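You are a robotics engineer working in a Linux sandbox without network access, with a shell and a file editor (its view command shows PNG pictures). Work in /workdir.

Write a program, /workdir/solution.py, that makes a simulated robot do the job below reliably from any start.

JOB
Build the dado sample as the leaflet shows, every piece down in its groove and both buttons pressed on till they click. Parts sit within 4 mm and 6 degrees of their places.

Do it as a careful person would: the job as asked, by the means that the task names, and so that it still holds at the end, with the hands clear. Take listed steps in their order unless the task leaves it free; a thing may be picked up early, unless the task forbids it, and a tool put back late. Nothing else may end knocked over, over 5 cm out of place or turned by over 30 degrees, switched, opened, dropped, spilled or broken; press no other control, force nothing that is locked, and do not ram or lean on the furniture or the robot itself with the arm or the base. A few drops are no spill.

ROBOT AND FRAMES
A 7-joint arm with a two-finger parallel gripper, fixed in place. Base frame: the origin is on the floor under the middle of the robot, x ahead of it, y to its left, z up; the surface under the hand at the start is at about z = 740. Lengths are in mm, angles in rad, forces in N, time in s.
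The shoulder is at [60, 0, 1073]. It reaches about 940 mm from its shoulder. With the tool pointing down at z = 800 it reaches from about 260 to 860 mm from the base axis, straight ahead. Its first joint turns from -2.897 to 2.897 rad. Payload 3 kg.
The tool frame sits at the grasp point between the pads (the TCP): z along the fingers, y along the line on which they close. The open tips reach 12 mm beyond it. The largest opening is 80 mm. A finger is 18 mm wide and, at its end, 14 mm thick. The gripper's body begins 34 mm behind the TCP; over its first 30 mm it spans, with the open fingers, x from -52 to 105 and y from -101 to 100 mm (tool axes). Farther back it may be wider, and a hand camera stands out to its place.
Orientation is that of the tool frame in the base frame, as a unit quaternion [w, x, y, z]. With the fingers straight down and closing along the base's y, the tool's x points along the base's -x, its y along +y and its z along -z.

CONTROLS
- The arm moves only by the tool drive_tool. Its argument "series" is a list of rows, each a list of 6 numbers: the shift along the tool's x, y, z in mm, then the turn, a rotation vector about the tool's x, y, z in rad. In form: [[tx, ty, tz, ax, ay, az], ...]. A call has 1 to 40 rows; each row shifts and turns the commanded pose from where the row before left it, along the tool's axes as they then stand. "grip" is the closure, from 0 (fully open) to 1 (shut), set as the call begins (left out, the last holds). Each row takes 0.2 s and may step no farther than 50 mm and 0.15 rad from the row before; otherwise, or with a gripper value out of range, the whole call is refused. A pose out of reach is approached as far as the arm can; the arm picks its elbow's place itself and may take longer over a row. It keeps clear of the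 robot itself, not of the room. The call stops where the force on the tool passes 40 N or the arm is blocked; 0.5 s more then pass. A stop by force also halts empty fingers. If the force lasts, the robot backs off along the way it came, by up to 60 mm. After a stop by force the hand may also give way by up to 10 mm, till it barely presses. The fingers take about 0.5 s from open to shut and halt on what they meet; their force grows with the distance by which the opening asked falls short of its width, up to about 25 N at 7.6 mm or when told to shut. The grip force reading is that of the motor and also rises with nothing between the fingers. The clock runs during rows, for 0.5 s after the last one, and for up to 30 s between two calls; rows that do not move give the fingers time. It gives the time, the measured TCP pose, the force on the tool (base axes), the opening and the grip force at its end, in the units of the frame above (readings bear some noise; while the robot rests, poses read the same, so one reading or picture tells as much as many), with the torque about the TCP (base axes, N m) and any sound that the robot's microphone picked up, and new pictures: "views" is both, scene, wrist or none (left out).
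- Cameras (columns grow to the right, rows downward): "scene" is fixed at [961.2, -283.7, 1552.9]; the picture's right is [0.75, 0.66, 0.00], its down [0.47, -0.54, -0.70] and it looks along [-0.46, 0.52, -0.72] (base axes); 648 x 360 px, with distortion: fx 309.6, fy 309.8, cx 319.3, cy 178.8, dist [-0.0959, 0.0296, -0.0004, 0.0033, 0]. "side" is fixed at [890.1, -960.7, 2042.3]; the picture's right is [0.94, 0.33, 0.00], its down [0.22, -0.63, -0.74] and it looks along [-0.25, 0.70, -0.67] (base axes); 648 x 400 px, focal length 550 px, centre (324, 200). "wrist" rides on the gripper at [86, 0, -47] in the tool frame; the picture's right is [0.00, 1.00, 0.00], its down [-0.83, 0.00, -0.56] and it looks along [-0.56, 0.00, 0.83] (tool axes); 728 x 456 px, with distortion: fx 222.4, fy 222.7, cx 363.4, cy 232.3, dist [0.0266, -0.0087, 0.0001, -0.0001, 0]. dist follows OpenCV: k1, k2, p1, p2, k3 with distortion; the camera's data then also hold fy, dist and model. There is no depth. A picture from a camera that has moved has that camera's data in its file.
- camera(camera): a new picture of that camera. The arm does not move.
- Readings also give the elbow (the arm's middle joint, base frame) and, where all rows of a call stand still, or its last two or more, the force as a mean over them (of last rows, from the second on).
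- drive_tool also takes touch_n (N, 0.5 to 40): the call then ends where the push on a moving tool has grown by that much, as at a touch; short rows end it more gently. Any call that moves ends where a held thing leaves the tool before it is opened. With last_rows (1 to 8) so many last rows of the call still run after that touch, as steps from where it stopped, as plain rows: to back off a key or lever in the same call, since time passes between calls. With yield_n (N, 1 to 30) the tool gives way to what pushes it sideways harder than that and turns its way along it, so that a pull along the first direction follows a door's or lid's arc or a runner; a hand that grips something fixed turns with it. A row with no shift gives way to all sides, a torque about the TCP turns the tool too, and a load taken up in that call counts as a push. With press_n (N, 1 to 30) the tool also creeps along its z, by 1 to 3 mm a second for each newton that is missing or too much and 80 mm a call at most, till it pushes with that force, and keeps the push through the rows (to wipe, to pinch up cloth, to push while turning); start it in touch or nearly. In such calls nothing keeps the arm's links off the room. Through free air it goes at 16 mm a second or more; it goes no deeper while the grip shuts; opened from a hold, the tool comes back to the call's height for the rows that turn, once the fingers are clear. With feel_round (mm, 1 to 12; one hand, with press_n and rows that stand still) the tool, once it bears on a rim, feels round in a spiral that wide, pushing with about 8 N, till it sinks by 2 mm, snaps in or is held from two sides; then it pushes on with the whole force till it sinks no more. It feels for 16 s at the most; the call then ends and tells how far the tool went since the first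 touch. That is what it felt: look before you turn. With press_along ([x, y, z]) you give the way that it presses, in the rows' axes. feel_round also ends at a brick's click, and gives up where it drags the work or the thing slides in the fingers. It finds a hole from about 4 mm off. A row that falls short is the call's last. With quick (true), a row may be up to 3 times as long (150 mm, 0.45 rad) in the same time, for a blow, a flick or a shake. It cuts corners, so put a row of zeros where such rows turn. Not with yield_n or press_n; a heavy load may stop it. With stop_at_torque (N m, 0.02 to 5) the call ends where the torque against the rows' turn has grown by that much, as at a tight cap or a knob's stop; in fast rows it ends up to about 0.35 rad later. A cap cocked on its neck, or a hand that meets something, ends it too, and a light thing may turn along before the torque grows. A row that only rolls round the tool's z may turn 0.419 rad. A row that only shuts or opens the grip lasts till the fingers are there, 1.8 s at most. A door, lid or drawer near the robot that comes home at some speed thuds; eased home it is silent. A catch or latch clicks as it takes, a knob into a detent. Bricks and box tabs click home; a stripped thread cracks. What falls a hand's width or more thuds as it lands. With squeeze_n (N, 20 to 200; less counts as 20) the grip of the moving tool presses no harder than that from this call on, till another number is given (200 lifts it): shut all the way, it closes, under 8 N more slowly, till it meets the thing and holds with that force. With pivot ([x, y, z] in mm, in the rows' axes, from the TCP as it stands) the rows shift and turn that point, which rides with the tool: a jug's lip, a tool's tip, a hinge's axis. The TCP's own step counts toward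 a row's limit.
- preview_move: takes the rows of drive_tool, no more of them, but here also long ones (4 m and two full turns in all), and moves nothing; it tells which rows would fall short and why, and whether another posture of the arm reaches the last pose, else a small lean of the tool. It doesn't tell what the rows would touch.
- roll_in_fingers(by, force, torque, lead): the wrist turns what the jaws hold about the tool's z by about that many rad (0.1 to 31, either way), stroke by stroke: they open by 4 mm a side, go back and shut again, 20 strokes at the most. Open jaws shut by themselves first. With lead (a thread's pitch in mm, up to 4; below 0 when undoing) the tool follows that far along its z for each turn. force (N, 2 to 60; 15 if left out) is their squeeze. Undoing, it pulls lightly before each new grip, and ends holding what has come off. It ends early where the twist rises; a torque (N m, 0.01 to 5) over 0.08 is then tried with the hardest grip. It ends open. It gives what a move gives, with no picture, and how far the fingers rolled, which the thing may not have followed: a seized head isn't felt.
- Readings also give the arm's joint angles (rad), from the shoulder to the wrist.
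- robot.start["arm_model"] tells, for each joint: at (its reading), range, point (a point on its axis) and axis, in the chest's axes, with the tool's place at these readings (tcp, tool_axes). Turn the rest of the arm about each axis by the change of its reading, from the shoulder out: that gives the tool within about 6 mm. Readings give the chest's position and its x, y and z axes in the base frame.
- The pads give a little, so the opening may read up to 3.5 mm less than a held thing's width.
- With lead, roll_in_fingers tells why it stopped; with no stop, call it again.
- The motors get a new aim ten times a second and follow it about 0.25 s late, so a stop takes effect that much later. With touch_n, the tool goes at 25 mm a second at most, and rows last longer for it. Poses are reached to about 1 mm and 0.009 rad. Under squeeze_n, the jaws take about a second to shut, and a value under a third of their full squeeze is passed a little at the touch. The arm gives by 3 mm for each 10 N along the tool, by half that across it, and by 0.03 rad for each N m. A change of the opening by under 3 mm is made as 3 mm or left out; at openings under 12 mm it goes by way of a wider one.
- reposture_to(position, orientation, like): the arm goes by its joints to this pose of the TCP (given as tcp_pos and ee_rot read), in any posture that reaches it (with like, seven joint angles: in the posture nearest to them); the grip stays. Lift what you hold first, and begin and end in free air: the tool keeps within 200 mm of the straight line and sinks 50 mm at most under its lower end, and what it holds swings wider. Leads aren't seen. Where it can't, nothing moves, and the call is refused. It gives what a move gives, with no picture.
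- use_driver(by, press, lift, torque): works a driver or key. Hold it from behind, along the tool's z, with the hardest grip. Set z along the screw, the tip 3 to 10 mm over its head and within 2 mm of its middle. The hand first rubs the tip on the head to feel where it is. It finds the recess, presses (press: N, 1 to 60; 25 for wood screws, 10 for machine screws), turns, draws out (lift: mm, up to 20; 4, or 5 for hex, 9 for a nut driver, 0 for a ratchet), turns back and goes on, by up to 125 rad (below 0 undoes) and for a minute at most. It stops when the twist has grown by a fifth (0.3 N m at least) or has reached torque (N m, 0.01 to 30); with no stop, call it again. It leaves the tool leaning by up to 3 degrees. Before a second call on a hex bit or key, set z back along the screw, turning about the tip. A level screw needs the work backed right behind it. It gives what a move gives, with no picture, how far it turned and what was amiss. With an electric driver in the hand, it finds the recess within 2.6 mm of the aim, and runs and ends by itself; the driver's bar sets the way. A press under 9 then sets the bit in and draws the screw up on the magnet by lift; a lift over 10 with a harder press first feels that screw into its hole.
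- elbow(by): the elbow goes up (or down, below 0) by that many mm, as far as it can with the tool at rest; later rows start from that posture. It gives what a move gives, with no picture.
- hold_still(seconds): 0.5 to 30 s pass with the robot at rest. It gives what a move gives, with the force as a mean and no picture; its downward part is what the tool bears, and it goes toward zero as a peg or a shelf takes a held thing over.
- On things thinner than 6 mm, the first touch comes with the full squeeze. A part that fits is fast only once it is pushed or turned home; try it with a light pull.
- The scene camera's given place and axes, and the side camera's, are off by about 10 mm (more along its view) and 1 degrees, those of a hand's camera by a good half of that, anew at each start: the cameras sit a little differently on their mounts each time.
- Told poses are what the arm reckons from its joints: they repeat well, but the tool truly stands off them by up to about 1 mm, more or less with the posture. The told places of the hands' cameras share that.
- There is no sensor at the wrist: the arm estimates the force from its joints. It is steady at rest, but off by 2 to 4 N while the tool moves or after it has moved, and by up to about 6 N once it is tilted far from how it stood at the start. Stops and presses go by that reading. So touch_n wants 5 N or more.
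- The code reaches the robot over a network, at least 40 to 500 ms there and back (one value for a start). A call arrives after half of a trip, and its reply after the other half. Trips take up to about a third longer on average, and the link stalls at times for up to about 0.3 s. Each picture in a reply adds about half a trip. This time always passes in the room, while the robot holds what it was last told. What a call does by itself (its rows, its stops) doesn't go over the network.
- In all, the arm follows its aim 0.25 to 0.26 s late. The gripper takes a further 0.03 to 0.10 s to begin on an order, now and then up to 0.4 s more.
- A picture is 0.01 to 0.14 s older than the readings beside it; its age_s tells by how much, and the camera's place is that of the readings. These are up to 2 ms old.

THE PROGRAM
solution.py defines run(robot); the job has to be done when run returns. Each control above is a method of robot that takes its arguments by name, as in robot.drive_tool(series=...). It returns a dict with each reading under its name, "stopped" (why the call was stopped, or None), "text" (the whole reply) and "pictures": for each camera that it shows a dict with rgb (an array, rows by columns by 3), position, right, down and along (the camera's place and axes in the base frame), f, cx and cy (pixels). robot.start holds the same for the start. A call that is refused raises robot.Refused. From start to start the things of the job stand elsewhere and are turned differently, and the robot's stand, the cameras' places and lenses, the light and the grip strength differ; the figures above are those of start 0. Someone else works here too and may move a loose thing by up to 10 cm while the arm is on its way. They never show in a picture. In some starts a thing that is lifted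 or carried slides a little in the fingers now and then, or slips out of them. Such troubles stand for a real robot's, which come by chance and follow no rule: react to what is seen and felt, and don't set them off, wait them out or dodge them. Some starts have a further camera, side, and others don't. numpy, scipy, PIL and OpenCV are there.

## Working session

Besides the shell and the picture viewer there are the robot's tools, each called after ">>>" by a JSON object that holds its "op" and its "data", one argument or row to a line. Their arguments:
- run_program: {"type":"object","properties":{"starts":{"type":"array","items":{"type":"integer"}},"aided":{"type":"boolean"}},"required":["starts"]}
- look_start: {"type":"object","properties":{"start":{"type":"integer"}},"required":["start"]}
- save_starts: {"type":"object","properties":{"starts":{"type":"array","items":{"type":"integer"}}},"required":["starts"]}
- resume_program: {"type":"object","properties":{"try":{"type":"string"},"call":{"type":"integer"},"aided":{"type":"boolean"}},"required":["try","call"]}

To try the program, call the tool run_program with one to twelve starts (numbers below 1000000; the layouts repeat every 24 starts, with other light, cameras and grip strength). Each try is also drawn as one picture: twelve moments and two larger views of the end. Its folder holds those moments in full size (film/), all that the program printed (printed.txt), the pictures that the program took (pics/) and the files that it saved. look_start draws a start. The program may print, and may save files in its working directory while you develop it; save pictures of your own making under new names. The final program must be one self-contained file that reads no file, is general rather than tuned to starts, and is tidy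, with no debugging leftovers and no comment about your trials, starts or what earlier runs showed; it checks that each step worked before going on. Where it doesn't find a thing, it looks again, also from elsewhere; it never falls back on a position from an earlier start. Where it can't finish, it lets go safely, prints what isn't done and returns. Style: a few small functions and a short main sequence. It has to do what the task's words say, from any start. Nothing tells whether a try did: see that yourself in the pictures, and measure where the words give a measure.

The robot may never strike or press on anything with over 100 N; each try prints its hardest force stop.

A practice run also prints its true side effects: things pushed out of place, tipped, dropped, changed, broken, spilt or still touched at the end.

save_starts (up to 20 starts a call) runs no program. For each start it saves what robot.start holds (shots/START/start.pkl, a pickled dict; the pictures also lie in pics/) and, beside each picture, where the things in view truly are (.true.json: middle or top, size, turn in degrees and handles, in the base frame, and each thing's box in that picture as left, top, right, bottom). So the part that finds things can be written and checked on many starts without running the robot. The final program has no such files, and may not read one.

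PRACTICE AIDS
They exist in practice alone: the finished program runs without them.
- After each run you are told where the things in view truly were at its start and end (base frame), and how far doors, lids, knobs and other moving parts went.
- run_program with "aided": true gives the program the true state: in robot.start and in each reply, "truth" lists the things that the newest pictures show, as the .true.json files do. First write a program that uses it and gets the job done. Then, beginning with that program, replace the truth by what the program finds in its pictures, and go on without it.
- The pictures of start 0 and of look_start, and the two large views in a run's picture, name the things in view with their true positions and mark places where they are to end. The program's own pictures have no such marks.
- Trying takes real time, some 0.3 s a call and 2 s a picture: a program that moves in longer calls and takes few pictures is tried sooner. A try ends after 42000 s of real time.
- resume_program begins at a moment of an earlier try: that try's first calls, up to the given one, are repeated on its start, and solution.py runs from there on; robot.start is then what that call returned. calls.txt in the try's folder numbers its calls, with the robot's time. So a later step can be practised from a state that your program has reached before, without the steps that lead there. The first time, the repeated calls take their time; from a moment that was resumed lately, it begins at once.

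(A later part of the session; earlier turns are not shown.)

```bash
cd /workdir; cat src/h_bench.py; cat tmain.py devlog.py; cat t8.py t46.py
```

```text
# ---------------------------------------------------------------- what is on the table

LIKELY, SURE = 1.5, 2.2


def lattice(span, pitch):
    """A level grid of points over (x0, x1, y0, y1)."""
    x, y = np.meshgrid(np.arange(span[0], span[1], pitch), np.arange(span[2], span[3], pitch))
    return np.stack([x, y, 0.0 * x], -1)


class Part:
    """A part and its pose, the pictures that show it there, how often it was found there, and tool poses that missed it."""

    def __init__(self, kind, pose=None):
        self.kind, self.pose, self.seated, self.pictures, self.checked, self.misses = kind, pose, False, [], 0, []

    @property
    def body(self):
        return self.kind.shape, self.pose

    @property
    def middle(self):
        return apply(self.pose, self.kind.shape.middle)

    @property
    def boxes(self):
        return self.kind.shape.bulk.at(self.pose).grown(6 * (self.kind is LEAFLET))


class Bench:
    """The kit, the leaflet and the parts, as far as they have been found."""

    def __init__(self, kit, pictures):
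        self.kit, self.base, self.parts = kit, kit, []
        board = apply(kit, lattice(BOARD_SPAN, 20).reshape(-1, 3))
        colours = np.concatenate([sample(p.smooth, px[seen]) for p in pictures for px, seen in [p.project(board)]])
        self.board_colour = np.median(colours[colours.sum(1) > np.median(colours.sum(1))], 0)

    def loose(self, *but):
        return [p for p in self.parts if p.pose is not None and p.kind is not LEAFLET and not p.seated and p not in but]

    def solids(self, *but):
        """Colours and boxes of all that is known."""
        fixed = [("blue", Boxes.of([TABLE_SPAN])), ("board", BOARD.solid), ("wood", FITTINGS.bulk.take(FITTINGS.bulk.c[:, 2] > 0))]
        return [(colour, boxes.at(self.kit)) for colour, boxes in fixed] + [("wood", BASE.solid.at(self.base))] + [
            (p.kind.colour, p.boxes) for p in self.parts if p not in but and p.pose is not None]

    def boxes(self, *but):
        return Boxes.join(boxes for _, boxes in self.solids(*but))

    def register(self, picture, near_base, held):
        """The correction to a picture's place that the kit's edges in it call for.

        The base lies loose: near it, its own edges count most, and it is followed in pictures with nothing held before it.
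        """
        seated = [part for part in self.parts if part.seated]
        hiders = Boxes.join([self.boxes(), held.boxes.grown(3) if held else NOTHING])
        view = picture, [(FITTINGS, self.kit)], [(BASE, self.base), *(part.body for part in seated)], hiders
        slack = (1 if held else 2) if near_base else 1e-3
        near = register(*view, 1e-3, (4, 3, 2, 1.5))
        wide = max((register(*view, slack, (*first, 4, 3, 2, 1.5, 1.5)) for first in ((8, 6), (12, 12, 8, 8, 6, 6, 4))), key=lambda fit: fit[0])
        merit, common, own = wide if wide[0] > max(0.15, near[0] - 0.02) else near
        self.merit, self.own = merit, inv(self.base) @ own @ self.base  # DEV
        if held:
            return inv(common @ own)
        self.base = own @ self.base
        for part in seated:
            part.pose = own @ part.pose
        return inv(common)

    def spots(self, kind):
        """Points over which such a thing may be: the leaflet stands behind the board, and no part under it."""
        spots = lattice((*TABLE_SPAN[:2], 130, 400) if kind is LEAFLET else (*TABLE_SPAN[:3], 280), 6)
        spots = apply(self.kit, spots.reshape(-1, 3))
        for part in self.parts:
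            if part.kind is LEAFLET and kind is not LEAFLET and part.pose is not None:
                x, y, _ = apply(inv(part.pose @ frame(rot=LEAFLET.faces[0].T)), spots).T
                spots = spots[(np.abs(x) > 225) | (y < 0)]
        return spots


def ground(boxes, points):
    """The height of what lies under each point."""
    start, way = boxes.local(points * (1, 1, 0) + 2000 * Z), 1e-9 - boxes.R[:, 2]
    enter, leave = (-start / way - boxes.h / np.abs(way)).max(2), (-start / way + boxes.h / np.abs(way)).min(2)
    return np.where(enter < leave, 2000 - enter, TABLE_Z).max(1)


def ramp(value, zero, one):
    return np.clip((value - zero) / (one - zero), 0, 1)


def colour_classes(picture, board_colour):
    """How much each pixel looks like each colour, judged against the board's so that the light drops out."""
    r, g, b = np.moveaxis(np.log((picture.smooth + 8) / (board_colour + 8)).astype(np.float32), 2, 0)
    cool, light = b - r, (r + g + b) / 3
    green = g - r - cool / 3
    blue = ramp(cool - np.maximum(light, 0), 0.38, 0.48) * ramp(green, 0.2, 0.14)
    pale = ramp(np.abs(green), 0.09, 0.05) * (1 - blue) * ramp(light, -1.4, -1.0)
    return {"blue": blue, "paper": pale, "cream": pale, "white": pale * ramp(cool, 0.1, 0.25) * ramp(light, -0.6, -0.3),
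            "green": np.maximum(ramp(green, 0.04, 0.1) * ramp(light, 0.1, -0.2) * (1 - blue),
                                ramp(green, -0.03, 0.04) * ramp(light, -0.8, -1.1)),
            "red": ramp(green, -0.05, -0.1) * ramp(light, -0.2, -0.5)}


def edge_field(picture, mask):
    """Edge strength with the doubled angle of the edge's normal within a mask, spread over a few pixels."""
    dx, dy = (cv2.Sobel(picture.smooth, cv2.CV_32F, *order) / 8 for order in ((1, 0), (0, 1)))
    field = np.dstack([(dx * dx - dy * dy).sum(2), (2 * dx * dy).sum(2)])
    faint = (0.05 * picture.smooth.mean(2) + 3) ** 2
    return cv2.GaussianBlur(field * (mask / (np.linalg.norm(field, axis=2) + faint))[..., None], (0, 0), 1.5)


def straight_edges(picture, mask):
    """The eye and the rays through both ends of each straight edge that lies mostly within the mask."""
    lines = cv2.createLineSegmentDetector().detect(cv2.cvtColor(picture.rgb, cv2.COLOR_RGB2GRAY))[0]
    ends = np.zeros((1, 2, 2)) if lines is None else lines.reshape(-1, 2, 2).astype(float)
    along = np.einsum("kj,nji->nki", np.linspace((0.9, 0.1), (0.1, 0.9), 7), ends)
    rows = np.concatenate([np.tile(picture.pose[:3, 3], (len(ends), 1, 1)), picture.rays(ends)], 1)
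    return rows[sample(mask.astype(np.float32), along).mean(1) > 0.6]


class Clues:
    """What some pictures say for and against a part standing somewhere, beside all that is known."""

    def __init__(self, bench, part, pictures, *ignored):
        self.shape, self.pictures, self.views, self.lines = part.kind.shape, pictures, [], []
        solids, colour = bench.solids(part, *ignored), part.kind.colour
        for picture in pictures:
            depth, number = picture.render(Boxes.join([boxes for _, boxes in solids] + [picture.blockers]))
            names = np.array([name for name, boxes in solids for _ in boxes.c] + ["?"] * (len(picture.blockers.c) + 1))
            classes, printed = colour_classes(picture, bench.board_colour), (names == "paper")[number // 3]
            alike = np.isin(names, ("?", colour, "wood") + ("board",) * (colour == "cream"))[number // 3]
            merit = np.where(alike, 0.2 + 0.5 * classes["white"] * (colour == "cream"), 1)
            plain = (ndimage.maximum_filter(number, 4) == ndimage.minimum_filter(number, 4)) & ~printed
            merit = (classes[colour] * (1 + merit) - 1).astype(np.float32)
            self.views.append((picture, depth * ~printed, merit, edge_field(picture, plain)))
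            self.lines.append(straight_edges(picture, plain & (number >= 0) & ndimage.maximum_filter(classes[colour] > 0.5, 5)))
        self.rng = np.random.default_rng(len(pictures))
        inside = self.rng.uniform(self.shape.low, self.shape.high, (2000, 3))
        self.inside = inside[self.shape.bulk.depth(inside) < -0.5][:32]
        odds = self.shape.crease * (np.abs(self.shape.ways) @ self.shape.size) ** -0.4
        self.rim = self.rng.choice(len(odds), 90, p=odds / odds.sum())

    @staticmethod
    def _in_sight(picture, depth, points):
        px, seen = picture.project(points)
        column, row = np.moveaxis(px.astype(int) * seen[..., None], -1, 0)
        to_eye = picture.pose[:3, 3].astype(points.dtype) - points
        return px, seen & (np.einsum("...i,...i", to_eye, to_eye) < (depth[row, column] + 3) ** 2), to_eye

    def colour(self, points):
        """From -1 (the wrong colour in all pictures, or in none of them) to 1 for each point."""
        total, count = 0, 0
        for picture, depth, merit, _ in self.views:
            px, seen, _ = self._in_sight(picture, depth, points)
            total, count = total + seen * sample(merit, px), count + seen
        return np.where(count > 0, total / (0.8 * count + 0.2 * len(self.views)), -1)

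    def edges(self, R, middles, rim):
        """How well these edge points lie on edges that nothing known accounts for."""
        shape, total, count = self.shape, 0, 0
        offsets, ways, *faces = ((v[rim] @ R.transpose(0, 2, 1)).astype(np.float32) for v in (
            shape.points - shape.middle, shape.ways, shape.face_a, shape.face_b))
        points = offsets + middles[:, None].astype(np.float32)
        for picture, depth, _, field in self.views:
            px, seen, to_eye = self._in_sight(picture, depth, points)
            seen &= np.maximum(*(np.einsum("...i,...i", face, to_eye) for face in faces)) > 0
            (u, v), (c, s) = (np.moveaxis(a, 2, 0) for a in (picture.project(points + ways)[0] - px, sample(field, px)))
            total += (seen * (c * (v * v - u * u) - 2 * s * u * v) / (u * u + v * v + 1e-6)).mean(1)
            count += seen.mean(1)
        return total / (0.8 * count + 0.12 * len(self.views))

    def score(self, R, middles, share=1.0):
        """How well the part would fit with these turns and middles, judged by a share of its points."""
        inside = (self.inside[:int(32 * share)] - self.shape.middle) @ R.transpose(0, 2, 1) + middles[:, None]
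        return self.colour(inside.astype(np.float32)).mean(1) + 3 * self.edges(R, middles, self.rim[:int(90 * share)])


def yawed(angles, R):
    return Rotation.from_rotvec(np.outer(angles, Z)).as_matrix() @ R


def guesses_by_colour(bench, part, clues, spots, count):
    """Random resting poses (turns and middles) over those spots where the part's colour is seen."""
    faces, under = np.array(part.kind.faces), ground(bench.boxes(part), spots)
    middles = np.concatenate([np.c_[spots[:, :2], under + height] for height in np.abs(faces[:, 2]) @ part.kind.shape.size / 2])
    odds = np.exp(5 * clues.colour(middles))
    drawn = clues.rng.choice(len(middles), count, p=odds / odds.sum())
    return yawed(clues.rng.uniform(0, 2 * np.pi, count), faces[drawn // len(spots)]), middles[drawn]


def guesses_by_lines(bench, part, clues, spots, count):
    """Random resting poses over the spots that put one of the part's edges on a straight edge in a picture."""
    shape, rng, lines = part.kind.shape, clues.rng, np.concatenate(clues.lines)
    if not len(lines):
        return np.zeros((0, 3, 3)), np.zeros((0, 3))
    odds = np.linalg.norm(lines[:, 1] - lines[:, 2], axis=1) ** 1.5
    eye, first, last = lines[rng.choice(len(lines), count, p=odds / odds.sum())].transpose(1, 0, 2)
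    R, k = rng.choice(part.kind.faces, count), rng.choice(np.flatnonzero(shape.crease), count)
    way, normal = np.einsum("nij,nj->ni", R, shape.ways[k]), np.cross(first, last)
    yaw = np.arctan2(normal[:, 0], -normal[:, 1]) - np.arctan2(way[:, 1], way[:, 0]) + np.pi * rng.integers(2, size=count)
    R = yawed(np.where(np.abs(way[:, 2]) < 0.9, yaw, rng.uniform(0, 2 * np.pi, count)), R)
    offset = np.einsum("nij,nj->ni", R, shape.points[k] - shape.middle)
    z = bench.kit[2, 3] - BOARD_THICK * rng.integers(2, size=count) + np.abs(R[:, 2]) @ shape.size / 2
    ray = first + (last - first) * rng.uniform(0, 1, (count, 1))
    middles = eye + ray * ((z + offset[:, 2] - eye[:, 2]) / ray[:, 2])[:, None] - offset
    over = cKDTree(spots[:, :2]).query(middles[:, :2], distance_upper_bound=10)[0] < 10
    return R[over], middles[over]


def candidates(bench, part, clues, spots):
    """The likeliest poses of a part that rests over one of the spots, bred from random ones."""
    shape, rng = part.kind.shape, clues.rng
    R, middles = map(np.concatenate, zip(guesses_by_colour(bench, part, clues, spots, 12000),
                                         guesses_by_lines(bench, part, clues, spots, 24000)))
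    unlikely = (part.kind is LEAFLET) * (R[:, :, 0] @ bench.kit[:3, 0] < 0.85)
    best = np.argsort(9 * unlikely - clues.score(R, middles, 0.2))[:2000]
    R, middles = R[best], middles[best]
    score, size = clues.score(R, middles), shape.size / 2
    for keep, step in ((150, 4), (80, 3), (60, 3), (40, 2), (30, 1.5), (20, 1)):
        parents = np.repeat(fittest(middles, score, keep), 8)
        turn = rng.normal(0, step / np.sqrt((size ** 2).sum() - size ** 2), (len(parents), 3))
        shift = R[parents] @ rng.normal(0, step * (0.5 + size / 50), (len(parents), 3))[..., None]
        young = R[parents] @ Rotation.from_rotvec(turn).as_matrix(), middles[parents] + shift[..., 0] * (1, 1, 0.6)
        R, middles = np.concatenate([R, young[0]]), np.concatenate([middles, young[1]])
        score = np.r_[score, clues.score(*young)]
    return [frame(middles[k], R[k]) @ frame(-shape.middle) for k in fittest(middles, score, 4, 1)]


def fittest(middles, score, count, crowd=8):
    """The best, but no more than a crowd of them close together."""
    chosen = []
    for k in np.argsort(-score):
        if (np.abs(middles[chosen] - middles[k]).max(1) < 25).sum() < crowd:
            chosen.append(k)
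        if len(chosen) == count:
            break
    return chosen


def levelled(shape, faces, pose, boxes):
    """The nearest pose in which the shape rests flat on the boxes, or None if that is far off."""
    up = max((face[2] for face in faces), key=lambda up: up @ pose[2, :3])
    lean, middle = np.cross(pose[:3, :3] @ up, Z), apply(pose, shape.middle)
    lean *= np.arcsin(min(1, np.linalg.norm(lean))) / (np.linalg.norm(lean) + 1e-9)
    flat = frame(middle, lean) @ frame(rot=pose[:3, :3]) @ frame(-shape.middle)
    drop = apply(flat, shape.corners)[:, 2].min() - ground(boxes, middle[None])[0]
    return shifted(flat, -drop * Z) if np.linalg.norm(lean) * shape.size.min() < 9 and abs(drop) < 7 else None


def shown(shape, pose, pictures, hiders):
    """How well the shape's edges show in the pictures: about 0.2 by chance and 0.6 where it is."""
    weights = support([(shape, pose)], pictures, hiders)
    return weights.sum() / (len(weights) + 30)


def fitted(bench, part, pose, pictures, reaches):
    """How well the part shows once laid on the pictures' edges, and its pose then: flat, if that does about as well."""
    shape, hiders = part.kind.shape, bench.boxes(part)

    def laid(pose, spread):
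        pose = align([(shape, pose)], pictures, hiders, frame(apply(pose, shape.middle)), spread, reaches) @ pose
        return shown(shape, pose, pictures, hiders), pose
    merit, free = laid(pose, (5, 5, 5, 0.1, 0.1, 0.1))
    uneven = np.ptp(ground(hiders, apply(free, shape.corners))) > 1
    flats = [levelled(shape, part.kind.faces, T, hiders) for T in (pose, free)]
    fits = [laid(flat, (5, 5, 0.2, 2e-4, 2e-4, 0.1)) for flat in flats if flat is not None]
    return max([((0.9 if uneven else 0.75) * merit, free), *fits], key=lambda fit: fit[0])


def ways_round(bench, part, pose, pictures):
    """The best of the fits of the part turned each way in which it fills about the same room; upright, if in doubt."""
    fits = [fitted(bench, part, pose @ flip, pictures, (5, 3, 2, 1.5)) for flip in part.kind.flips]
    return max(fits, key=lambda fit: fit[0] * (1.1 if fit[1][2, 2] > 0.9 else 1))


def judged(bench, part, pose, clues):
    """How sure it is that the part is near this pose (about 1 for a chance likeness, 3 for the part), and its best pose."""
    shape = part.kind.shape
    slides = np.outer(np.linspace(-0.4, 0.4, 81), shape.size * (shape.size == shape.size.max()))
    pose = fitted(bench, part, pose, clues.pictures, (8, 6, 4, 3, 2))[1]
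    scores = clues.score(np.tile(pose[:3, :3], (len(slides), 1, 1)), apply(pose, shape.middle + slides))
    merit, pose = ways_round(bench, part, pose @ frame(slides[scores.argmax()]), clues.pictures)
    overlap = min(0, 2 + shape.bulk.at(pose).gap(bench.boxes(part)))
    return clues.score(pose[None, :3, :3], apply(pose, shape.middle[None]))[0] + 2 * merit + 0.2 * overlap, pose


def search(bench, part, pictures, spots, rounds):
    """How sure the part's likeliest pose is, and that pose: where it is thought to be, or else over one of the spots."""
    clues = Clues(bench, part, pictures)
    found = [] if part.pose is None else [judged(bench, part, part.pose, clues)]
    for _ in range(rounds):
        if any(sure > SURE for sure, _ in found) or not len(spots):
            break
        for pose in candidates(bench, part, clues, spots):
            found.append(judged(bench, part, pose, clues))
            spots = spots[np.abs(spots - apply(pose, part.kind.shape.middle))[:, :2].max(1) > 25]
    return max(found, key=lambda one: one[0])


def in_hand(bench, part, picture, slack):
    """How well a held part shows, and its pose: about part.pose, unless it shows clearly better as slid between the pads."""
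    shape, tool, hiders = part.kind.shape, picture.tool, bench.boxes(part)
    clues = Clues(bench, part, [picture], *(p for p in bench.parts if p.kind is LEAFLET))

    def laid(pose, slack):
        spread = (slack, 0.2, slack, 0.002, 0.007 * slack + 0.015 * part.kind.long, 0.002)
        pose = align([(shape, pose)], [picture], hiders, tool, spread, (8, 6, 4, 4, 3, 3, 2, 1.5)) @ pose
        merit = shown(shape, pose, [picture], hiders)
        return merit + 0.1 * clues.score(pose[None, :3, :3], apply(pose, shape.middle[None]))[0], merit, pose
    in_sight, in_all = (len(Edges(picture, [part.body], boxes).points) for boxes in (hiders, NOTHING))
    if in_sight < 0.6 * in_all:
        bench.note = 'hidden'  # DEV
        return 0, part.pose
    size = clues.rng.choice((0.2, 1, 1), (9000, 1))
    pitch = Rotation.from_rotvec(clues.rng.normal(0, 0.13 * size) * tool[:3, 1]).as_matrix()
    shift = (clues.rng.normal(0, 5, (9000, 3)) * (1, 0, 1) * clues.rng.permutation(size)) @ tool[:3, :3].T
    R, middles = pitch @ part.pose[:3, :3], pitch @ (part.middle - tool[:3, 3]) + tool[:3, 3] + shift
    best = np.argsort(-clues.score(R, middles, 0.5))[:400]
    best = best[fittest(middles[best] * 10, clues.score(R[best], middles[best]), 8, 2)]
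    kept = laid(part.pose, slack)
    slid = max((laid(frame(middles[k], R[k]) @ frame(-shape.middle), 2.5) for k in best), key=lambda fit: fit[0])
    bench.note = '%.2f/%.2f %.2f/%.2f %s' % (*kept[:2], *slid[:2], delta(inv(tool) @ part.pose @ inv(part.pose) @ tool, inv(tool) @ slid[2] @ inv(part.pose) @ tool))  # DEV
    return (slid if slid[0] > kept[0] + 0.12 and slid[1] > 0.32 else kept)[1:]


class Spy:
    def __init__(self, robot):
        self.robot, self.start, self.Refused, self.n = robot, robot.start, robot.Refused, 0

    def __getattr__(self, name):
        def call(**k):
            self.n += 1
            r = getattr(self.robot, name)(**k)
            if name != 'camera':
                rows = np.array(k.get('series', [[0] * 6]))
                CALLS.append('%d %.1f %s %d %s %s q %s at %s F %s w %.1f %s' % (
                    self.n, r['t'], name[:5], len(rows), np.round(rows.sum(0)[:3], 1), {a: b for a, b in k.items() if a in ('touch_n', 'grip', 'press_n')},
                    ' '.join('%.2f' % a for a in r['joint angles']), r['tcp_pos'], r['ft_force'], r['gripper_width'], (r['stopped'] or '')[:70]))
                if r['stopped'] and 'touch_n' not in k and len(STOPS) < 4:
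                    STOPS.append(self.n)
                    self.robot.camera(camera='scene')
                    self.n += 1
                r.pop('stops so far', 0)
                if {a for a in r if 'in row' not in a} - KEYS:
                    CALLS.append('   keys %s' % {a: r[a] for a in set(r) - KEYS if a not in ('pictures', 'text') and KEYS})
                    KEYS.update(set(r) - {'sound', 'sounds', 'heard'})
            return r
        return call


CALLS, STOPS, KEYS = [], [], set()


def run(robot):
    builder = begin(Spy(robot)) if 'begin' in globals() else Builder(Spy(robot))
    try:
        if 'begin' not in globals():
            builder.take_stock()
            for part in builder.bench.parts:
                builder.fetch(part)
        for n, step in list(enumerate(STEPS))[sum(p.seated for p in builder.bench.parts):]:
            if not builder.fit(*step):
                print('RESULT failed at', n, step[0].name)
                break
        else:
            print('RESULT done')
    finally:
        SAVE()
        open('calls.log', 'w').write('\n'.join(CALLS))


import pickle, time
np.set_printoptions(suppress=True, precision=1, linewidth=250)
import builtins, io
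RECORD, T0, TEXT = [], time.time(), io.StringIO()


def print(*a, **k):
    builtins.print(*a, file=TEXT)
    if 'file' not in k:
        builtins.print(*a)


def delta(A, B):
    e = inv(A) @ B
    return '[%.1f %.1f %.1f|%.0f %.0f %.0f]' % (*e[:3, 3], *rotvec(e) * 1000)


def where(b, kind, T):
    T = inv(b.bench.kit) @ T
    return '@(%.0f,%.0f,%.0f) tilt %.0f yaw %.0f' % (*apply(T, kind.shape.middle), np.degrees(np.arccos(np.clip(T[2, 2], -1, 1))), bearing_of(T[:3, 0]))


def plan_words(b, part, m):
    a, c, o = part.pose @ m.like @ m.hold.tool, m.place @ m.hold.tool, b.bench.boxes(part)
    la, lc = (np.degrees(np.arccos(np.clip(-T[2, 2], -1, 1))) * np.sign(T[2, 0] + 1e-3) for T in (a, c))
    return 'lean %.0f/%.0f gap %.1f/%.1f at %s w%.0f' % (la, lc, room_for(a, m.hold.width, o)[1], room_for(c, m.hold.width, o)[1], m.hold.tool[:3, 3].round(), m.hold.width) + (
        '' if m.last else ' VIA') + ' ' + where(b, part.kind, m.place) + (' BLOCKED by ' + ','.join(p.kind.name[:4] for p in m.blockers) if m.blockers else '')


def snapshot(b):
    return dict(kit=b.bench.kit, base=b.bench.base, board=b.bench.board_colour, parts=[(p.kind.name, p.pose, p.seated) for p in b.bench.parts], mount=b.arm.mount,
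                drift=b.arm.drift, grasp=b.grasp, held=b.bench.parts.index(b.held) if b.held else None, q=b.arm.reply['joint angles'], t=b.arm.reply["t"], n=getattr(b.arm.robot, "n", 0))


def LOG(b, tag, picture, part, *words):
    for p in [] if picture is None else picture if isinstance(picture, list) else [picture]:
        d = {k: v for k, v in p.__dict__.items() if k not in ('smooth', 'blockers', 'rgb')}
        d['blockers'] = (p.blockers.c, p.blockers.R, p.blockers.h)
        d['png'] = cv2.imencode('.png', p.rgb)[1].tobytes()
        RECORD.append(dict(tag=tag, picture=d, part=b.bench.parts.index(part) if part else None, **snapshot(b)))
    print('%4.0f %4.0f' % (time.time() - T0, b.arm.reply['t']), '#%d' % (len(RECORD) - 1) if picture is not None else '  ', tag, part.kind.name[:5] if part else '', *words, file=TEXT)


def SAVE():
    pickle.dump(RECORD, open('rec.pkl', 'wb'))
    open('log.txt', 'w').write(TEXT.getvalue())
from lib import *
from t7 import setup
KINDS={k.name:k for k in (LEAFLET,CHAIR_RAIL,SKIRTING,TOP_RAIL,SHOE,POST,PLINTH,BUTTON,BEADBOARD)}
def world(s):
    P,K,b=setup(s);b.parts=[]
    for n,T in pickle.load(open(f'cache/parts{s}.pkl','rb')):
        if n=='plinth block' and T[2,2]<-.9: T=T@PLINTH.flips[1]
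        if n=='button' and abs(T[2,2])>.7 or n=='button' and s in (13,17):
            mid=apply(T,BUTTON.shape.middle);T=frame(mid,X*np.pi*(T[2,2]<.5))@frame(-BUTTON.shape.middle);T=shifted(T,Z*(ground(b.boxes(),mid[None])[0]+8.65-mid[2]))
        elif n=='button': continue
        b.parts.append(Part(KINDS[n],T))
    return P,K,b
LOG=lambda *a:None
import lib;lib.LOG=LOG;lib.plan_words=lambda *a:''
class Dry(Builder):
    def __init__(s,b,J): s.bench,s.out,s.held=b,[],None;s.arm=type('A',(),dict(joints=J))
    def locate(s,p): p.checked+=1
    def hover(s,p,m): return True
    def recover(s): pass
    def rake(s,p):
        at=apply(inv(s.bench.kit),p.middle)
        s.out.append('NONE %s %s'%(p.kind.name,at.round()));raise Trouble('')
    def pick(s,p,m): s.p,s.m=p,m
    def insert(s,place,mouths): s.put_down(place,True)
    def put_down(s,place,last=False):
        p,m,b=s.p,s.m,s.bench
        a=p.pose@m.like@m.hold.tool;c=m.place@m.hold.tool;o=b.boxes(p)
        la,lc=(np.degrees(np.arccos(np.clip(-T[2,2],-1,1)))*np.sign(T[2,0]+1e-3) for T in (a,c));ga,gc=(room_for(T,m.hold.width,o)[1] for T in (a,c))
        if abs(la)>20 or abs(lc)>20 or not last or min(ga,gc)<2 and p.kind not in (SHOE,SKIRTING): s.out.append('%s %.0f/%.0f'%(p.kind.name[:3],la,lc)+(' g%.1f'%min(ga,gc) if min(ga,gc)<2 else '')+('' if last else '@%d,%d'%tuple(apply(inv(b.kit),apply(m.place,p.kind.shape.middle))[:2])))
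        p.pose=place;p.checked=0
        if p.kind is BUTTON and not last:
            up=place[:3,2];want=Z*np.round(up[2]) if abs(up[2])>.7 else unit(up*(1,1,0));mid=p.middle
            p.pose=frame(mid,np.cross(up,want)*np.arcsin(np.linalg.norm(np.cross(up,want)))/(np.linalg.norm(np.cross(up,want))+1e-9))@frame(-mid)@place
            p.pose=BUTTON.unrolled(shifted(p.pose,Z*(apply(place,BUTTON.shape.corners)[:,2].min()-apply(p.pose,BUTTON.shape.corners)[:,2].min())))
def dry(s):
    P,K,b=world(s);D=Dry(b,Kinematics(survey(s)[0]));t0=time.time()
    for p in b.parts: D.fetch(p)
    for kind,g,mouths in STEPS:
        goal=K@frame(g)
        c=[p for p in b.loose() if p.kind is kind]
        if not c: continue
        p=min(c,key=lambda p:np.linalg.norm(p.middle-goal[:3,3]))
        try:
            if kind is BUTTON: D.stand_up(p)
            D.bring(p,[(goal@l,0) for l in kind.alike],mouths)
        except Trouble as e: D.out.append(str(e))
        p.pose,p.seated=goal,True
    print('==',s,'|'.join(D.out),round(time.time()-t0),flush=True)
if __name__=='__main__':
  for s in map(int,sys.argv[1:]): dry(s)
from t8 import *
from collections import Counter
def why(pl,place,limit=400):
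    """feasible holds at a place"""
    c=pl.leanings(place);idx=np.flatnonzero(np.isfinite(c));out=Counter();ok=[]
    for k in idx[np.argsort(c[idx])][:limit]:
        h=pl.holds[k];e=pl.effort(place,h);T=place@h.tool
        lean=round(np.degrees(np.arccos(np.clip(-T[2,2],-1,1)))*np.sign(T[2,0]+1e-3))
        if e is OUT_OF_REACH: out['reach']+=1
        elif e.cost==np.inf: out['hit']+=1
        else: ok.append(k);out['w%.0f l%d%s'%(h.width,lean,'B'*len(e.blockers))]+=1
    return ok,dict(out)
def stage(s,upto):
    P,K,b=world(s);J=Kinematics(survey(s)[0])
    for kind,g,m in STEPS[:upto]:
        c=[p for p in b.loose() if p.kind is kind];p=min(c,key=lambda p:np.linalg.norm(p.middle-apply(K,g)));p.pose,p.seated=K@frame(g),True
    return K,b,J
if __name__=='__main__':
  for s,upto,name in [(6,15,'chair'),(20,15,'chair'),(9,0,'plinth'),(17,0,'button'),(13,16,'button'),(11,0,'button')]:
    K,b,J=stage(s,upto)
    print('==',s,'shoulder',apply(inv(K),J.points[1]).round())
    for p in b.loose():
        if not p.kind.name.startswith(name): continue
        pl=Planner(J,b,p,b.loose(p));T=inv(K)@p.pose
        print(apply(inv(K),p.middle).round(),'up',T[:3,2].round(1),'x',T[:3,0].round(2),'r',np.linalg.norm(p.middle[:2]).round())
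        for like in p.kind.alike[::1 if len(p.kind.alike)<3 else 3]: print('   at',why(pl,p.pose@like)[1])
        if name=='chair': print('   goal',why(pl,K@frame(STEPS[15][1]))[1])
```

```bash
cd /workdir; cat p1.txt p2.txt; cat src/e_vision.py | sed -n 1,200p; cat lib.py | head -80
```

```text
== 11 pli 0/0@-3,-220|pos 45/-45|pos 35/35|bea 0/0@-403,-84|pli -35/-35|bea 0/0@-315,-76|pli 0/0@4,-140|pli -35/-35|but 27/-36@-264,-200|but 35/-28@4,-156|NONE button [308.  92.  -2.]| 77
== 13 pos -20/-20|bea 0/-0@-404,-91|pli -35/-35|bea 0/-0@-492,-203|pli 27/27@-4,-147|pli -35/-35|NONE chair rail [  12. -277.    4.]||but 45/-18@264,-199|but -20/43@-4,-163 60
== 17 but 20/20@-507,-220|pos 20/20@-460,-203|pos -35/55|bea 0/0@107,-283|pli -35/-35|bea 0/0@-412,-187|pli -35/-35|but 45/-18@264,-199|but -20/43@-4,-163 58
== 6 top 0/0@444,-283|pos 27/-63@4,-155|bea 0/0@412,-203|pli -27/63@-3,-155|pli -35/-35|bea 0/0@-403,-115|pli 0/-0@-3,-155|pli -35/-35|cha 26/20 75
== 9 pli 27/27@-412,-171|bea 0/0@-404,-27|pli -27/63@-4,-147|pli -35/-35|bea -0/-0@-364,-123|pli 55/-35@3,-147|pli -35/-35 52
== 20 bea 0/-0@-452,-203|pli 0/-0@43,-147|pli -35/-35|bea 0/0@-180,-219|pli -35/-35 72
== 0 bea 0/0@387,-203|pli 27/27@-4,-147|pli -35/-35|bea 0/-0@-404,-115|pli 0/0@3,-147|pli -35/-35 75
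== 1 but 0/0@-4,-219|bea 0/0@-404,-115|pli -35/-35|bea 0/0@-156,-219|pli -45/-45|NONE chair rail [-168. -297.   -2.]| 65
== 7 bea 0/0@411,-195|pli -35/-35|bea 0/-0@-412,-203|pli 0/0@3,-139|pli -35/-35 71
== 8 pos -35/-35|bea 0/0@-452,-147|pli -10/-10@-124,-147|pli -35/-35|bea -20/-20@-364,-139|pli -35/-35|bea -0/-0@-404,-203|bea -35/-35@-124,-155|bea 20/20|but -20/-20 80
== 10 pli 0/0@-404,-171|bea 0/0@115,-219|pli 0/0@403,-187|pli 55/-35|bea 0/0@-92,-219|bea 0/-0@315,-43|pli 10/10@403,-187|pli 55/-35|cha 20/10 51
== 12 pos 45/-45|pos -20/-20|bea 0/0@-491,-188|pli 0/0@-3,-140|pli -35/-35|bea 0/0@-403,-76|pli -27/-27@4,-140|pli -35/-35 71
== 14 pli 20/20@-4,-220|pos 55/-35|bea 0/0@-404,-68|pli -35/-35|bea 0/0@-476,-196|pli 0/0@-28,-148|pli -35/-35 60
== 15 pli 0/-0@-372,-203|pos -20/-20|bea 0/-0@147,-283|pli -35/-35|bea -0/-0@-412,-203|bea -0/-0@-348,-179|bea -0/-0@-404,-51|pli 35/35@-4,-147|pli -35/-35 65
== 16 pos -10/-10@-476,-155|pos -27/63|bea 0/0@403,-203|pli 0/0@-4,-147|pli -35/-35|bea -0/0@-404,-115|pli 0/-0@-4,-147|pli -35/-35 82
== 18 bea 0/0@403,-203|pli 0/-0@-4,-147|pli -35/-35|bea -0/0@-452,-203|pli 0/0@-4,-147|pli -35/-35 64


# ---------------------------------------------------------------- seeing

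def camera_pose(data):
    return frame(data["position"], Rotation.from_matrix(np.c_[data["right"], data["down"], data["along"]]).as_matrix())


def sample(image, px):
    """The image's values at these pixels."""
    flat = px.reshape(-1, 2).astype(np.float32)
    padded = np.resize(flat, (len(flat) // 1024 * 1024 + 1024, 2)).reshape(-1, 1024, 2)
    values = cv2.remap(image, padded, None, cv2.INTER_LINEAR, borderMode=cv2.BORDER_REPLICATE)
    return values.reshape(-1, *image.shape[2:])[:len(flat)].reshape(px.shape[:-1] + image.shape[2:])


class Picture:
    """A picture from the hand, the poses of its camera and of the tool, and the boxes of the hand that block its view."""

    def __init__(self, data, tool, opening):
        self.pose, self.tool = camera_pose(data), tool
        self.blockers = Boxes.join([finger_boxes(opening).grown(1.5), PALM.take([0])]).at(tool)
        self.focal = np.array([data["f"], data.get("fy", data["f"])])
        self.centre = np.array([data["cx"], data["cy"]], float)
        self.dist = np.array(data.get("dist", np.zeros(5)), float)
        self.rgb = np.ascontiguousarray(data["rgb"])
        self.size = np.array(self.rgb.shape[1::-1])
        self.smooth = cv2.GaussianBlur(self.rgb.astype(np.float32), (0, 0), 0.6)

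    def move(self, motion):
        self.pose, self.tool, self.blockers = motion @ self.pose, motion @ self.tool, self.blockers.at(motion)

    def project(self, points):
        """Pixels of points in the base frame, and which of them lie in the picture."""
        to_camera = inv(self.pose).astype(points.dtype)
        x, y, z = to_camera[:3, :3] @ points.reshape(-1, 3).T + to_camera[:3, 3:]
        x, y = x / np.maximum(z, 1), y / np.maximum(z, 1)
        r2 = np.minimum(x * x + y * y, 4)
        k1, k2, p1, p2, k3 = self.dist.tolist()
        stretch = 1 + r2 * (k1 + r2 * (k2 + r2 * k3)) + 2 * (p1 * y + p2 * x)
        (fx, fy), (cx, cy), (width, height) = self.focal.tolist(), self.centre.tolist(), self.size.tolist()
        u, v = (x * stretch + p2 * r2) * fx + cx, (y * stretch + p1 * r2) * fy + cy
        seen = (z > 1) & (r2 < 2.9) & (u > 4) & (v > 4) & (u < width - 5) & (v < height - 5)
        return np.stack([u, v], 1).reshape(*points.shape[:-1], 2), seen.reshape(points.shape[:-1])

    def rays(self, px):
        """The directions, in the base frame, in which these pixels look."""
        flat = cv2.undistortPoints(((px - self.centre) / self.focal).reshape(-1, 1, 2), np.eye(3), self.dist)
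        return unit(np.c_[flat[:, 0], np.ones(len(flat))]).reshape(*px.shape[:-1], 3) @ self.pose[:3, :3].T

    def render(self, boxes):
        """For each pixel the distance to the nearest of the boxes, and the number of the face hit: three to a box."""
        rays = self.rays(np.stack(np.meshgrid(*(np.arange(0.5, n, 2) for n in self.size)), -1))
        depth, number = np.full(rays.shape[:2], 1e4), np.full(rays.shape[:2], -1)
        corners, starts = boxes.corners().reshape(-1, 8, 3), boxes.local(self.pose[None, :3, 3])[0]
        ahead = ((corners - self.pose[:3, 3]) @ self.pose[:3, 2]).min(1) > 5
        for k, px in enumerate(self.project(corners)[0] / 2):
            (x0, y0), (x1, y1) = np.clip([px.min(0) - 4, px.max(0) + 5], 0, 1e4).astype(int)
            window = np.s_[y0:y1, x0:x1] if ahead[k] else np.s_[:, :]
            way = np.moveaxis(rays[window] @ boxes.R[k], 2, 0) + 1e-9
            middle, half = -starts[k][:, None, None] / way, boxes.h[k][:, None, None] / np.abs(way)
            enter = (middle - half).max(0)
            hit = (enter < (middle + half).min(0)) & (enter > 0) & (enter < depth[window])
            depth[window][hit], number[window][hit] = enter[hit], 3 * k + (middle - half).argmax(0)[hit]
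        return (image.repeat(2, 0).repeat(2, 1)[:self.size[1], :self.size[0]] for image in (depth, number))

    def edge_near(self, px, normal, reach):
        """The distance along the normal to the likeliest edge, and that edge's strength (0: none)."""
        steps = np.arange(-reach - 1, reach + 1.01, 0.5)
        side = normal[:, ::-1] * (1, -1)
        line = px[:, None] + steps[:, None] * normal[:, None]
        colour = sum(sample(self.smooth, line + k * side[:, None]) for k in (-1, 0, 1)) / 3
        slope = np.linalg.norm(colour[:, 2:] - colour[:, :-2], axis=2)
        before, peak, after = slope[:, :-2], slope[:, 1:-1], slope[:, 2:]
        strength = peak / (0.05 * colour.mean((1, 2))[:, None] + 3) * ((peak >= before) & (peak > after))
        k = (np.minimum(strength, 3) ** 0.7 * np.exp(-(steps[2:-2] / reach) ** 2)).argmax(1)
        before, peak, after, strength = (a[np.arange(len(k)), k] for a in (before, peak, after, strength))
        shift = 0.25 * (after - before) / np.maximum(2 * peak - before - after, 1e-6)
        return steps[2:-2][k] + np.clip(shift, -0.25, 0.25), strength


class Edges:
    """The edge points of some bodies (shape, pose) that a picture can show, in the base frame."""

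    def __init__(self, picture, bodies, hiders=NOTHING, of_hand=False):
        self.picture, eye, rows = picture, picture.pose[:3, 3], []
        for shape, pose in bodies:
            index = np.flatnonzero(picture.project(apply(pose, shape.points))[1])
            index = shape.facing(apply(inv(pose), eye), index)
            rows.append(np.c_[apply(pose, shape.points[index]), shape.ways[index] @ pose[:3, :3].T])
        rows = np.concatenate(rows)
        hiders = Boxes.join([hiders, NOTHING if of_hand else picture.blockers, *(shape.solid.at(pose) for shape, pose in bodies)])
        rows = rows[~hiders.hides(eye, rows[:, :3])]
        self.points, self.ways = rows[:, :3], rows[:, 3:]

    def measure(self, motion, reach):
        """With the bodies moved: offsets (px) to the picture's edges, their weights, the points and px per mm."""
        points = apply(motion, self.points)
        px = self.picture.project(points)[0]
        slopes = np.stack([self.picture.project(points + 0.1 * e)[0] - px for e in np.eye(3)], 2) / 0.1
        tangent = np.einsum("nij,nj->ni", slopes, self.ways @ motion[:3, :3].T)
        normal = unit(tangent[:, ::-1] * (1, -1) + 1e-9)
        offset, strength = self.picture.edge_near(px, normal, reach)
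        weight = np.clip(strength - 0.6, 0, 1.5) / 1.5 / (1 + (offset / (0.3 * reach)) ** 2) ** 2
        return offset, weight, points, np.einsum("ni,nij->nj", normal, slopes)


def rates(pivot, points, push):
    """How the offsets change with a shift along and a turn about the pivot's axes."""
    push = push @ pivot[:3, :3]
    return np.c_[push, np.cross(apply(inv(pivot), points), push)]


def nudge(step):
    return frame(step[:3], step[3:])


def improve(total, spread, J, offset, weight):
    """A least-squares step for unknowns that have moved by total so far and are known to within spread."""
    stiff = 1 / np.asarray(spread, float) ** 2
    return np.linalg.solve(J.T @ (J * weight[:, None]) + np.diag(stiff), J.T @ (weight * offset) - stiff * total)


def align(bodies, pictures, hiders, pivot, spread, reaches, start=(0,) * 6):
    """The motion that lays the bodies' edges on those in the pictures; spread is what it may be, about the pivot."""
    edges = [Edges(picture, bodies, hiders) for picture in pictures]
    total = np.array(start, float)
    motion = pivot @ nudge(total) @ inv(pivot)
    for reach in reaches:
        offset, weight, points, push = map(np.concatenate, zip(*(e.measure(motion, reach) for e in edges)))
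        total += improve(total, spread, rates(motion @ pivot, points, push), offset, weight)
        motion = pivot @ nudge(total) @ inv(pivot)
    return motion


def calibrate(pictures, kit):
    """From pictures with open fingers: the correction of the camera's seat, the kit's pose, and how well it then shows."""
    told, total = [picture.pose for picture in pictures], np.zeros(12)
    spread = (10, 10, 10, 0.02, 0.02, 0.02, 30, 30, 0.5, 0.001, 0.001, 0.05)
    for shapes, reaches, tip_reaches in (([BOARD], (30, 30, 24, 20, 16, 12, 10, 8, 6, 4), ()), ([FITTINGS, BASE], (4, 3, 3, 2), ()),
                                         ([FITTINGS, BASE], (4, 4, 3, 3, 2, 2, 1.5, 1.5), (16, 12, 8, 6, 4, 3, 2, 2))):
        pose = kit @ nudge(total[6:])
        edges = [Edges(picture, [(shape, pose) for shape in shapes]) for picture in pictures]
        tips = [Edges(picture, [(OPEN_TIPS, picture.tool)], of_hand=True) for picture in pictures]
        for reach, tip_reach in itertools.zip_longest(reaches, tip_reaches):
            now, rows = kit @ nudge(total[6:]), []
            for e in edges:
                offset, weight, points, push = e.measure(now @ inv(pose), reach)
                rows.append((np.c_[-rates(e.picture.pose, points, push), rates(now, points, push)], offset, weight))
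            shown = np.concatenate([row[2] for row in rows]).mean()
            for e in tips if tip_reach else ():
                offset, weight, points, push = e.measure(np.eye(4), tip_reach)
                rows.append((np.c_[-rates(e.picture.pose, points, push), np.zeros((len(points), 6))], offset, 4 * weight))
            total += improve(total, spread, *map(np.concatenate, zip(*rows)))
            for picture, T in zip(pictures, told):
                picture.pose = T @ nudge(total[:6])
    for picture, T in zip(pictures, told):
        picture.pose = T
    return nudge(total[:6]), kit @ nudge(total[6:]), shown


def register(picture, fixed, loose, hiders, slack, reaches):
    """How well all shows, the motion that lays all bodies on the picture's edges, and that of the loose ones on top of it."""
    groups, total = [Edges(picture, bodies, hiders) for bodies in (fixed, loose)], np.zeros(12)
    spread, pivots = [0.5] * 3 + [0.0015] * 3 + [slack, slack, 1e-3, 1e-5, 1e-5, slack / 200], (picture.tool, loose[0][1])
    common = own = np.eye(4)
    for reach in reaches:
        rows = []
        for edges, motion, is_loose in zip(groups, (common, common @ own), (0, 1)):
            offset, weight, points, push = edges.measure(motion, reach)
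            rows.append((np.c_[rates(pivots[0], points, push), is_loose * rates(pivots[1], points, push)], offset, weight))
        total += improve(total, spread, *map(np.concatenate, zip(*rows)))
        common, own = (pivot @ nudge(part) @ inv(pivot) for pivot, part in zip(pivots, total.reshape(2, 6)))
    return weight.sum() / (len(weight) + 100), common, own


def support(bodies, pictures, hiders=NOTHING, reach=2.5):
    """For each edge point of the bodies that a picture can show, how well it does show (0 to 1)."""
    return np.concatenate([Edges(p, bodies, hiders).measure(np.eye(4), reach)[1] for p in pictures])
import pickle,glob,json,time,sys,os
from mont import mont
for n in ['a_geom','b_shapes','b2_kit','b3_parts','c_arm','e_vision','f_find','g_arm','h_bench','i_plan','j_work']:
    if os.path.exists(f'/workdir/src/{n}.py'): exec(compile(open(f'/workdir/src/{n}.py').read(),f'src/{n}.py','exec'))
np.set_printoptions(suppress=True,precision=2,linewidth=200)
def load(run): return pickle.load(open(glob.glob(f'/workdir/runs/{run}/log.pkl')[0],'rb'))
def survey(s): return load(f'00[89]_start{s}')
def tcp(r):
    q=r['ee_rot']; return frame(r['tcp_pos'],Rotation.from_quat([*q[1:],q[0]]).as_matrix())
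def wpics(log):
    out=[]
    for r in log:
        if 'wrist' not in r['pictures']: continue
        out.append(Picture(r['pictures']['wrist'],tcp(r),r['gripper_width']))
    return out
def truth(s):
    th={}
    for f in glob.glob(f'/workdir/shots/{s}/pics/*.true.json'):
        for t in json.load(open(f))['things']: th[(t['name'],tuple(t['centre']))]=t
    return list(th.values())
def truekit(s):
    t=[t for t in truth(s) if t['name']=='skirting board'][0]
    return frame((*t['centre'][:2],752),np.radians(t['yaw'])*Z)@frame((0,92,0))
def overlay(p,things,box=None,s=2,hiders=None):
    x0,y0,x1,y1=box or (0,0,*p.size)
    im=cv2.resize(p.rgb[y0:y1,x0:x1,::-1],None,fx=s,fy=s,interpolation=cv2.INTER_CUBIC)
    if things:
        e=Edges(p,things,hiders or NOTHING)
        for q in p.project(e.points)[0]:
            cv2.circle(im,tuple((((q-(x0,y0)+.5)*s-.5)*16).astype(int)),10,(255,0,255),-1,cv2.LINE_AA,4)
    return im
def around(p,pt,w=60,h=None):
    h=h or w
    c=p.project(np.array([pt]))[0][0].astype(int)
    x0=int(np.clip(c[0]-w,0,p.size[0]-2*w));y0=int(np.clip(c[1]-h,0,p.size[1]-2*h))
    return (x0,y0,x0+2*w,y0+2*h)
def rect(p,T,r1,r2,s,grid=10,gamma=1):
    a=np.arange(r1[0],r1[1],1/s);b=np.arange(r2[1],r2[0],-1/s)
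    A,B=np.meshgrid(a,b)
    uv=p.project(apply(T,np.stack([A,B,0*A],-1)))[0].astype(np.float32)
    im=cv2.remap(np.ascontiguousarray(p.rgb[:,:,::-1]),uv,None,cv2.INTER_CUBIC)
    im=np.clip(255*(im/255.)**gamma,0,255).astype(np.uint8)
    if grid:
      for x in np.arange(np.ceil(r1[0]/grid)*grid,r1[1],grid):
        cv2.putText(im,'%g'%x,(int((x-r1[0])*s)-10,12),0,.4,(255,0,255))
        for y in np.arange(np.ceil(r2[0]/grid)*grid,r2[1],grid):
            cv2.circle(im,(int(round((x-r1[0])*s)),int(round((r2[1]-y)*s))),1,(255,0,255),-1)
      for y in np.arange(np.ceil(r2[0]/grid)*grid,r2[1],grid): cv2.putText(im,'%g'%y,(0,int((r2[1]-y)*s)+4),0,.4,(255,0,255))
    return im
def calibrated(s):
    f=f'/workdir/cache/cal{s}.pkl'
    log=survey(s);P=wpics(log)
    if os.path.exists(f): m,K=pickle.load(open(f,'rb'))
    else:
        K0,_=spot_board(P)
        R=[calibrate(P,K0@frame((0,d,0))) for d in (-15,0,15)]
        m,K,_=max(R,key=lambda r:r[2]); pickle.dump((m,K),open(f,'wb'))
    for p in P: p.pose=p.pose@m
    return P,m,K
exec(open('/workdir/devlog.py').read().replace('def LOG','def LOG0').replace('def print','def print0'));np.set_printoptions(precision=2)
def LOG(*a): pass
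```

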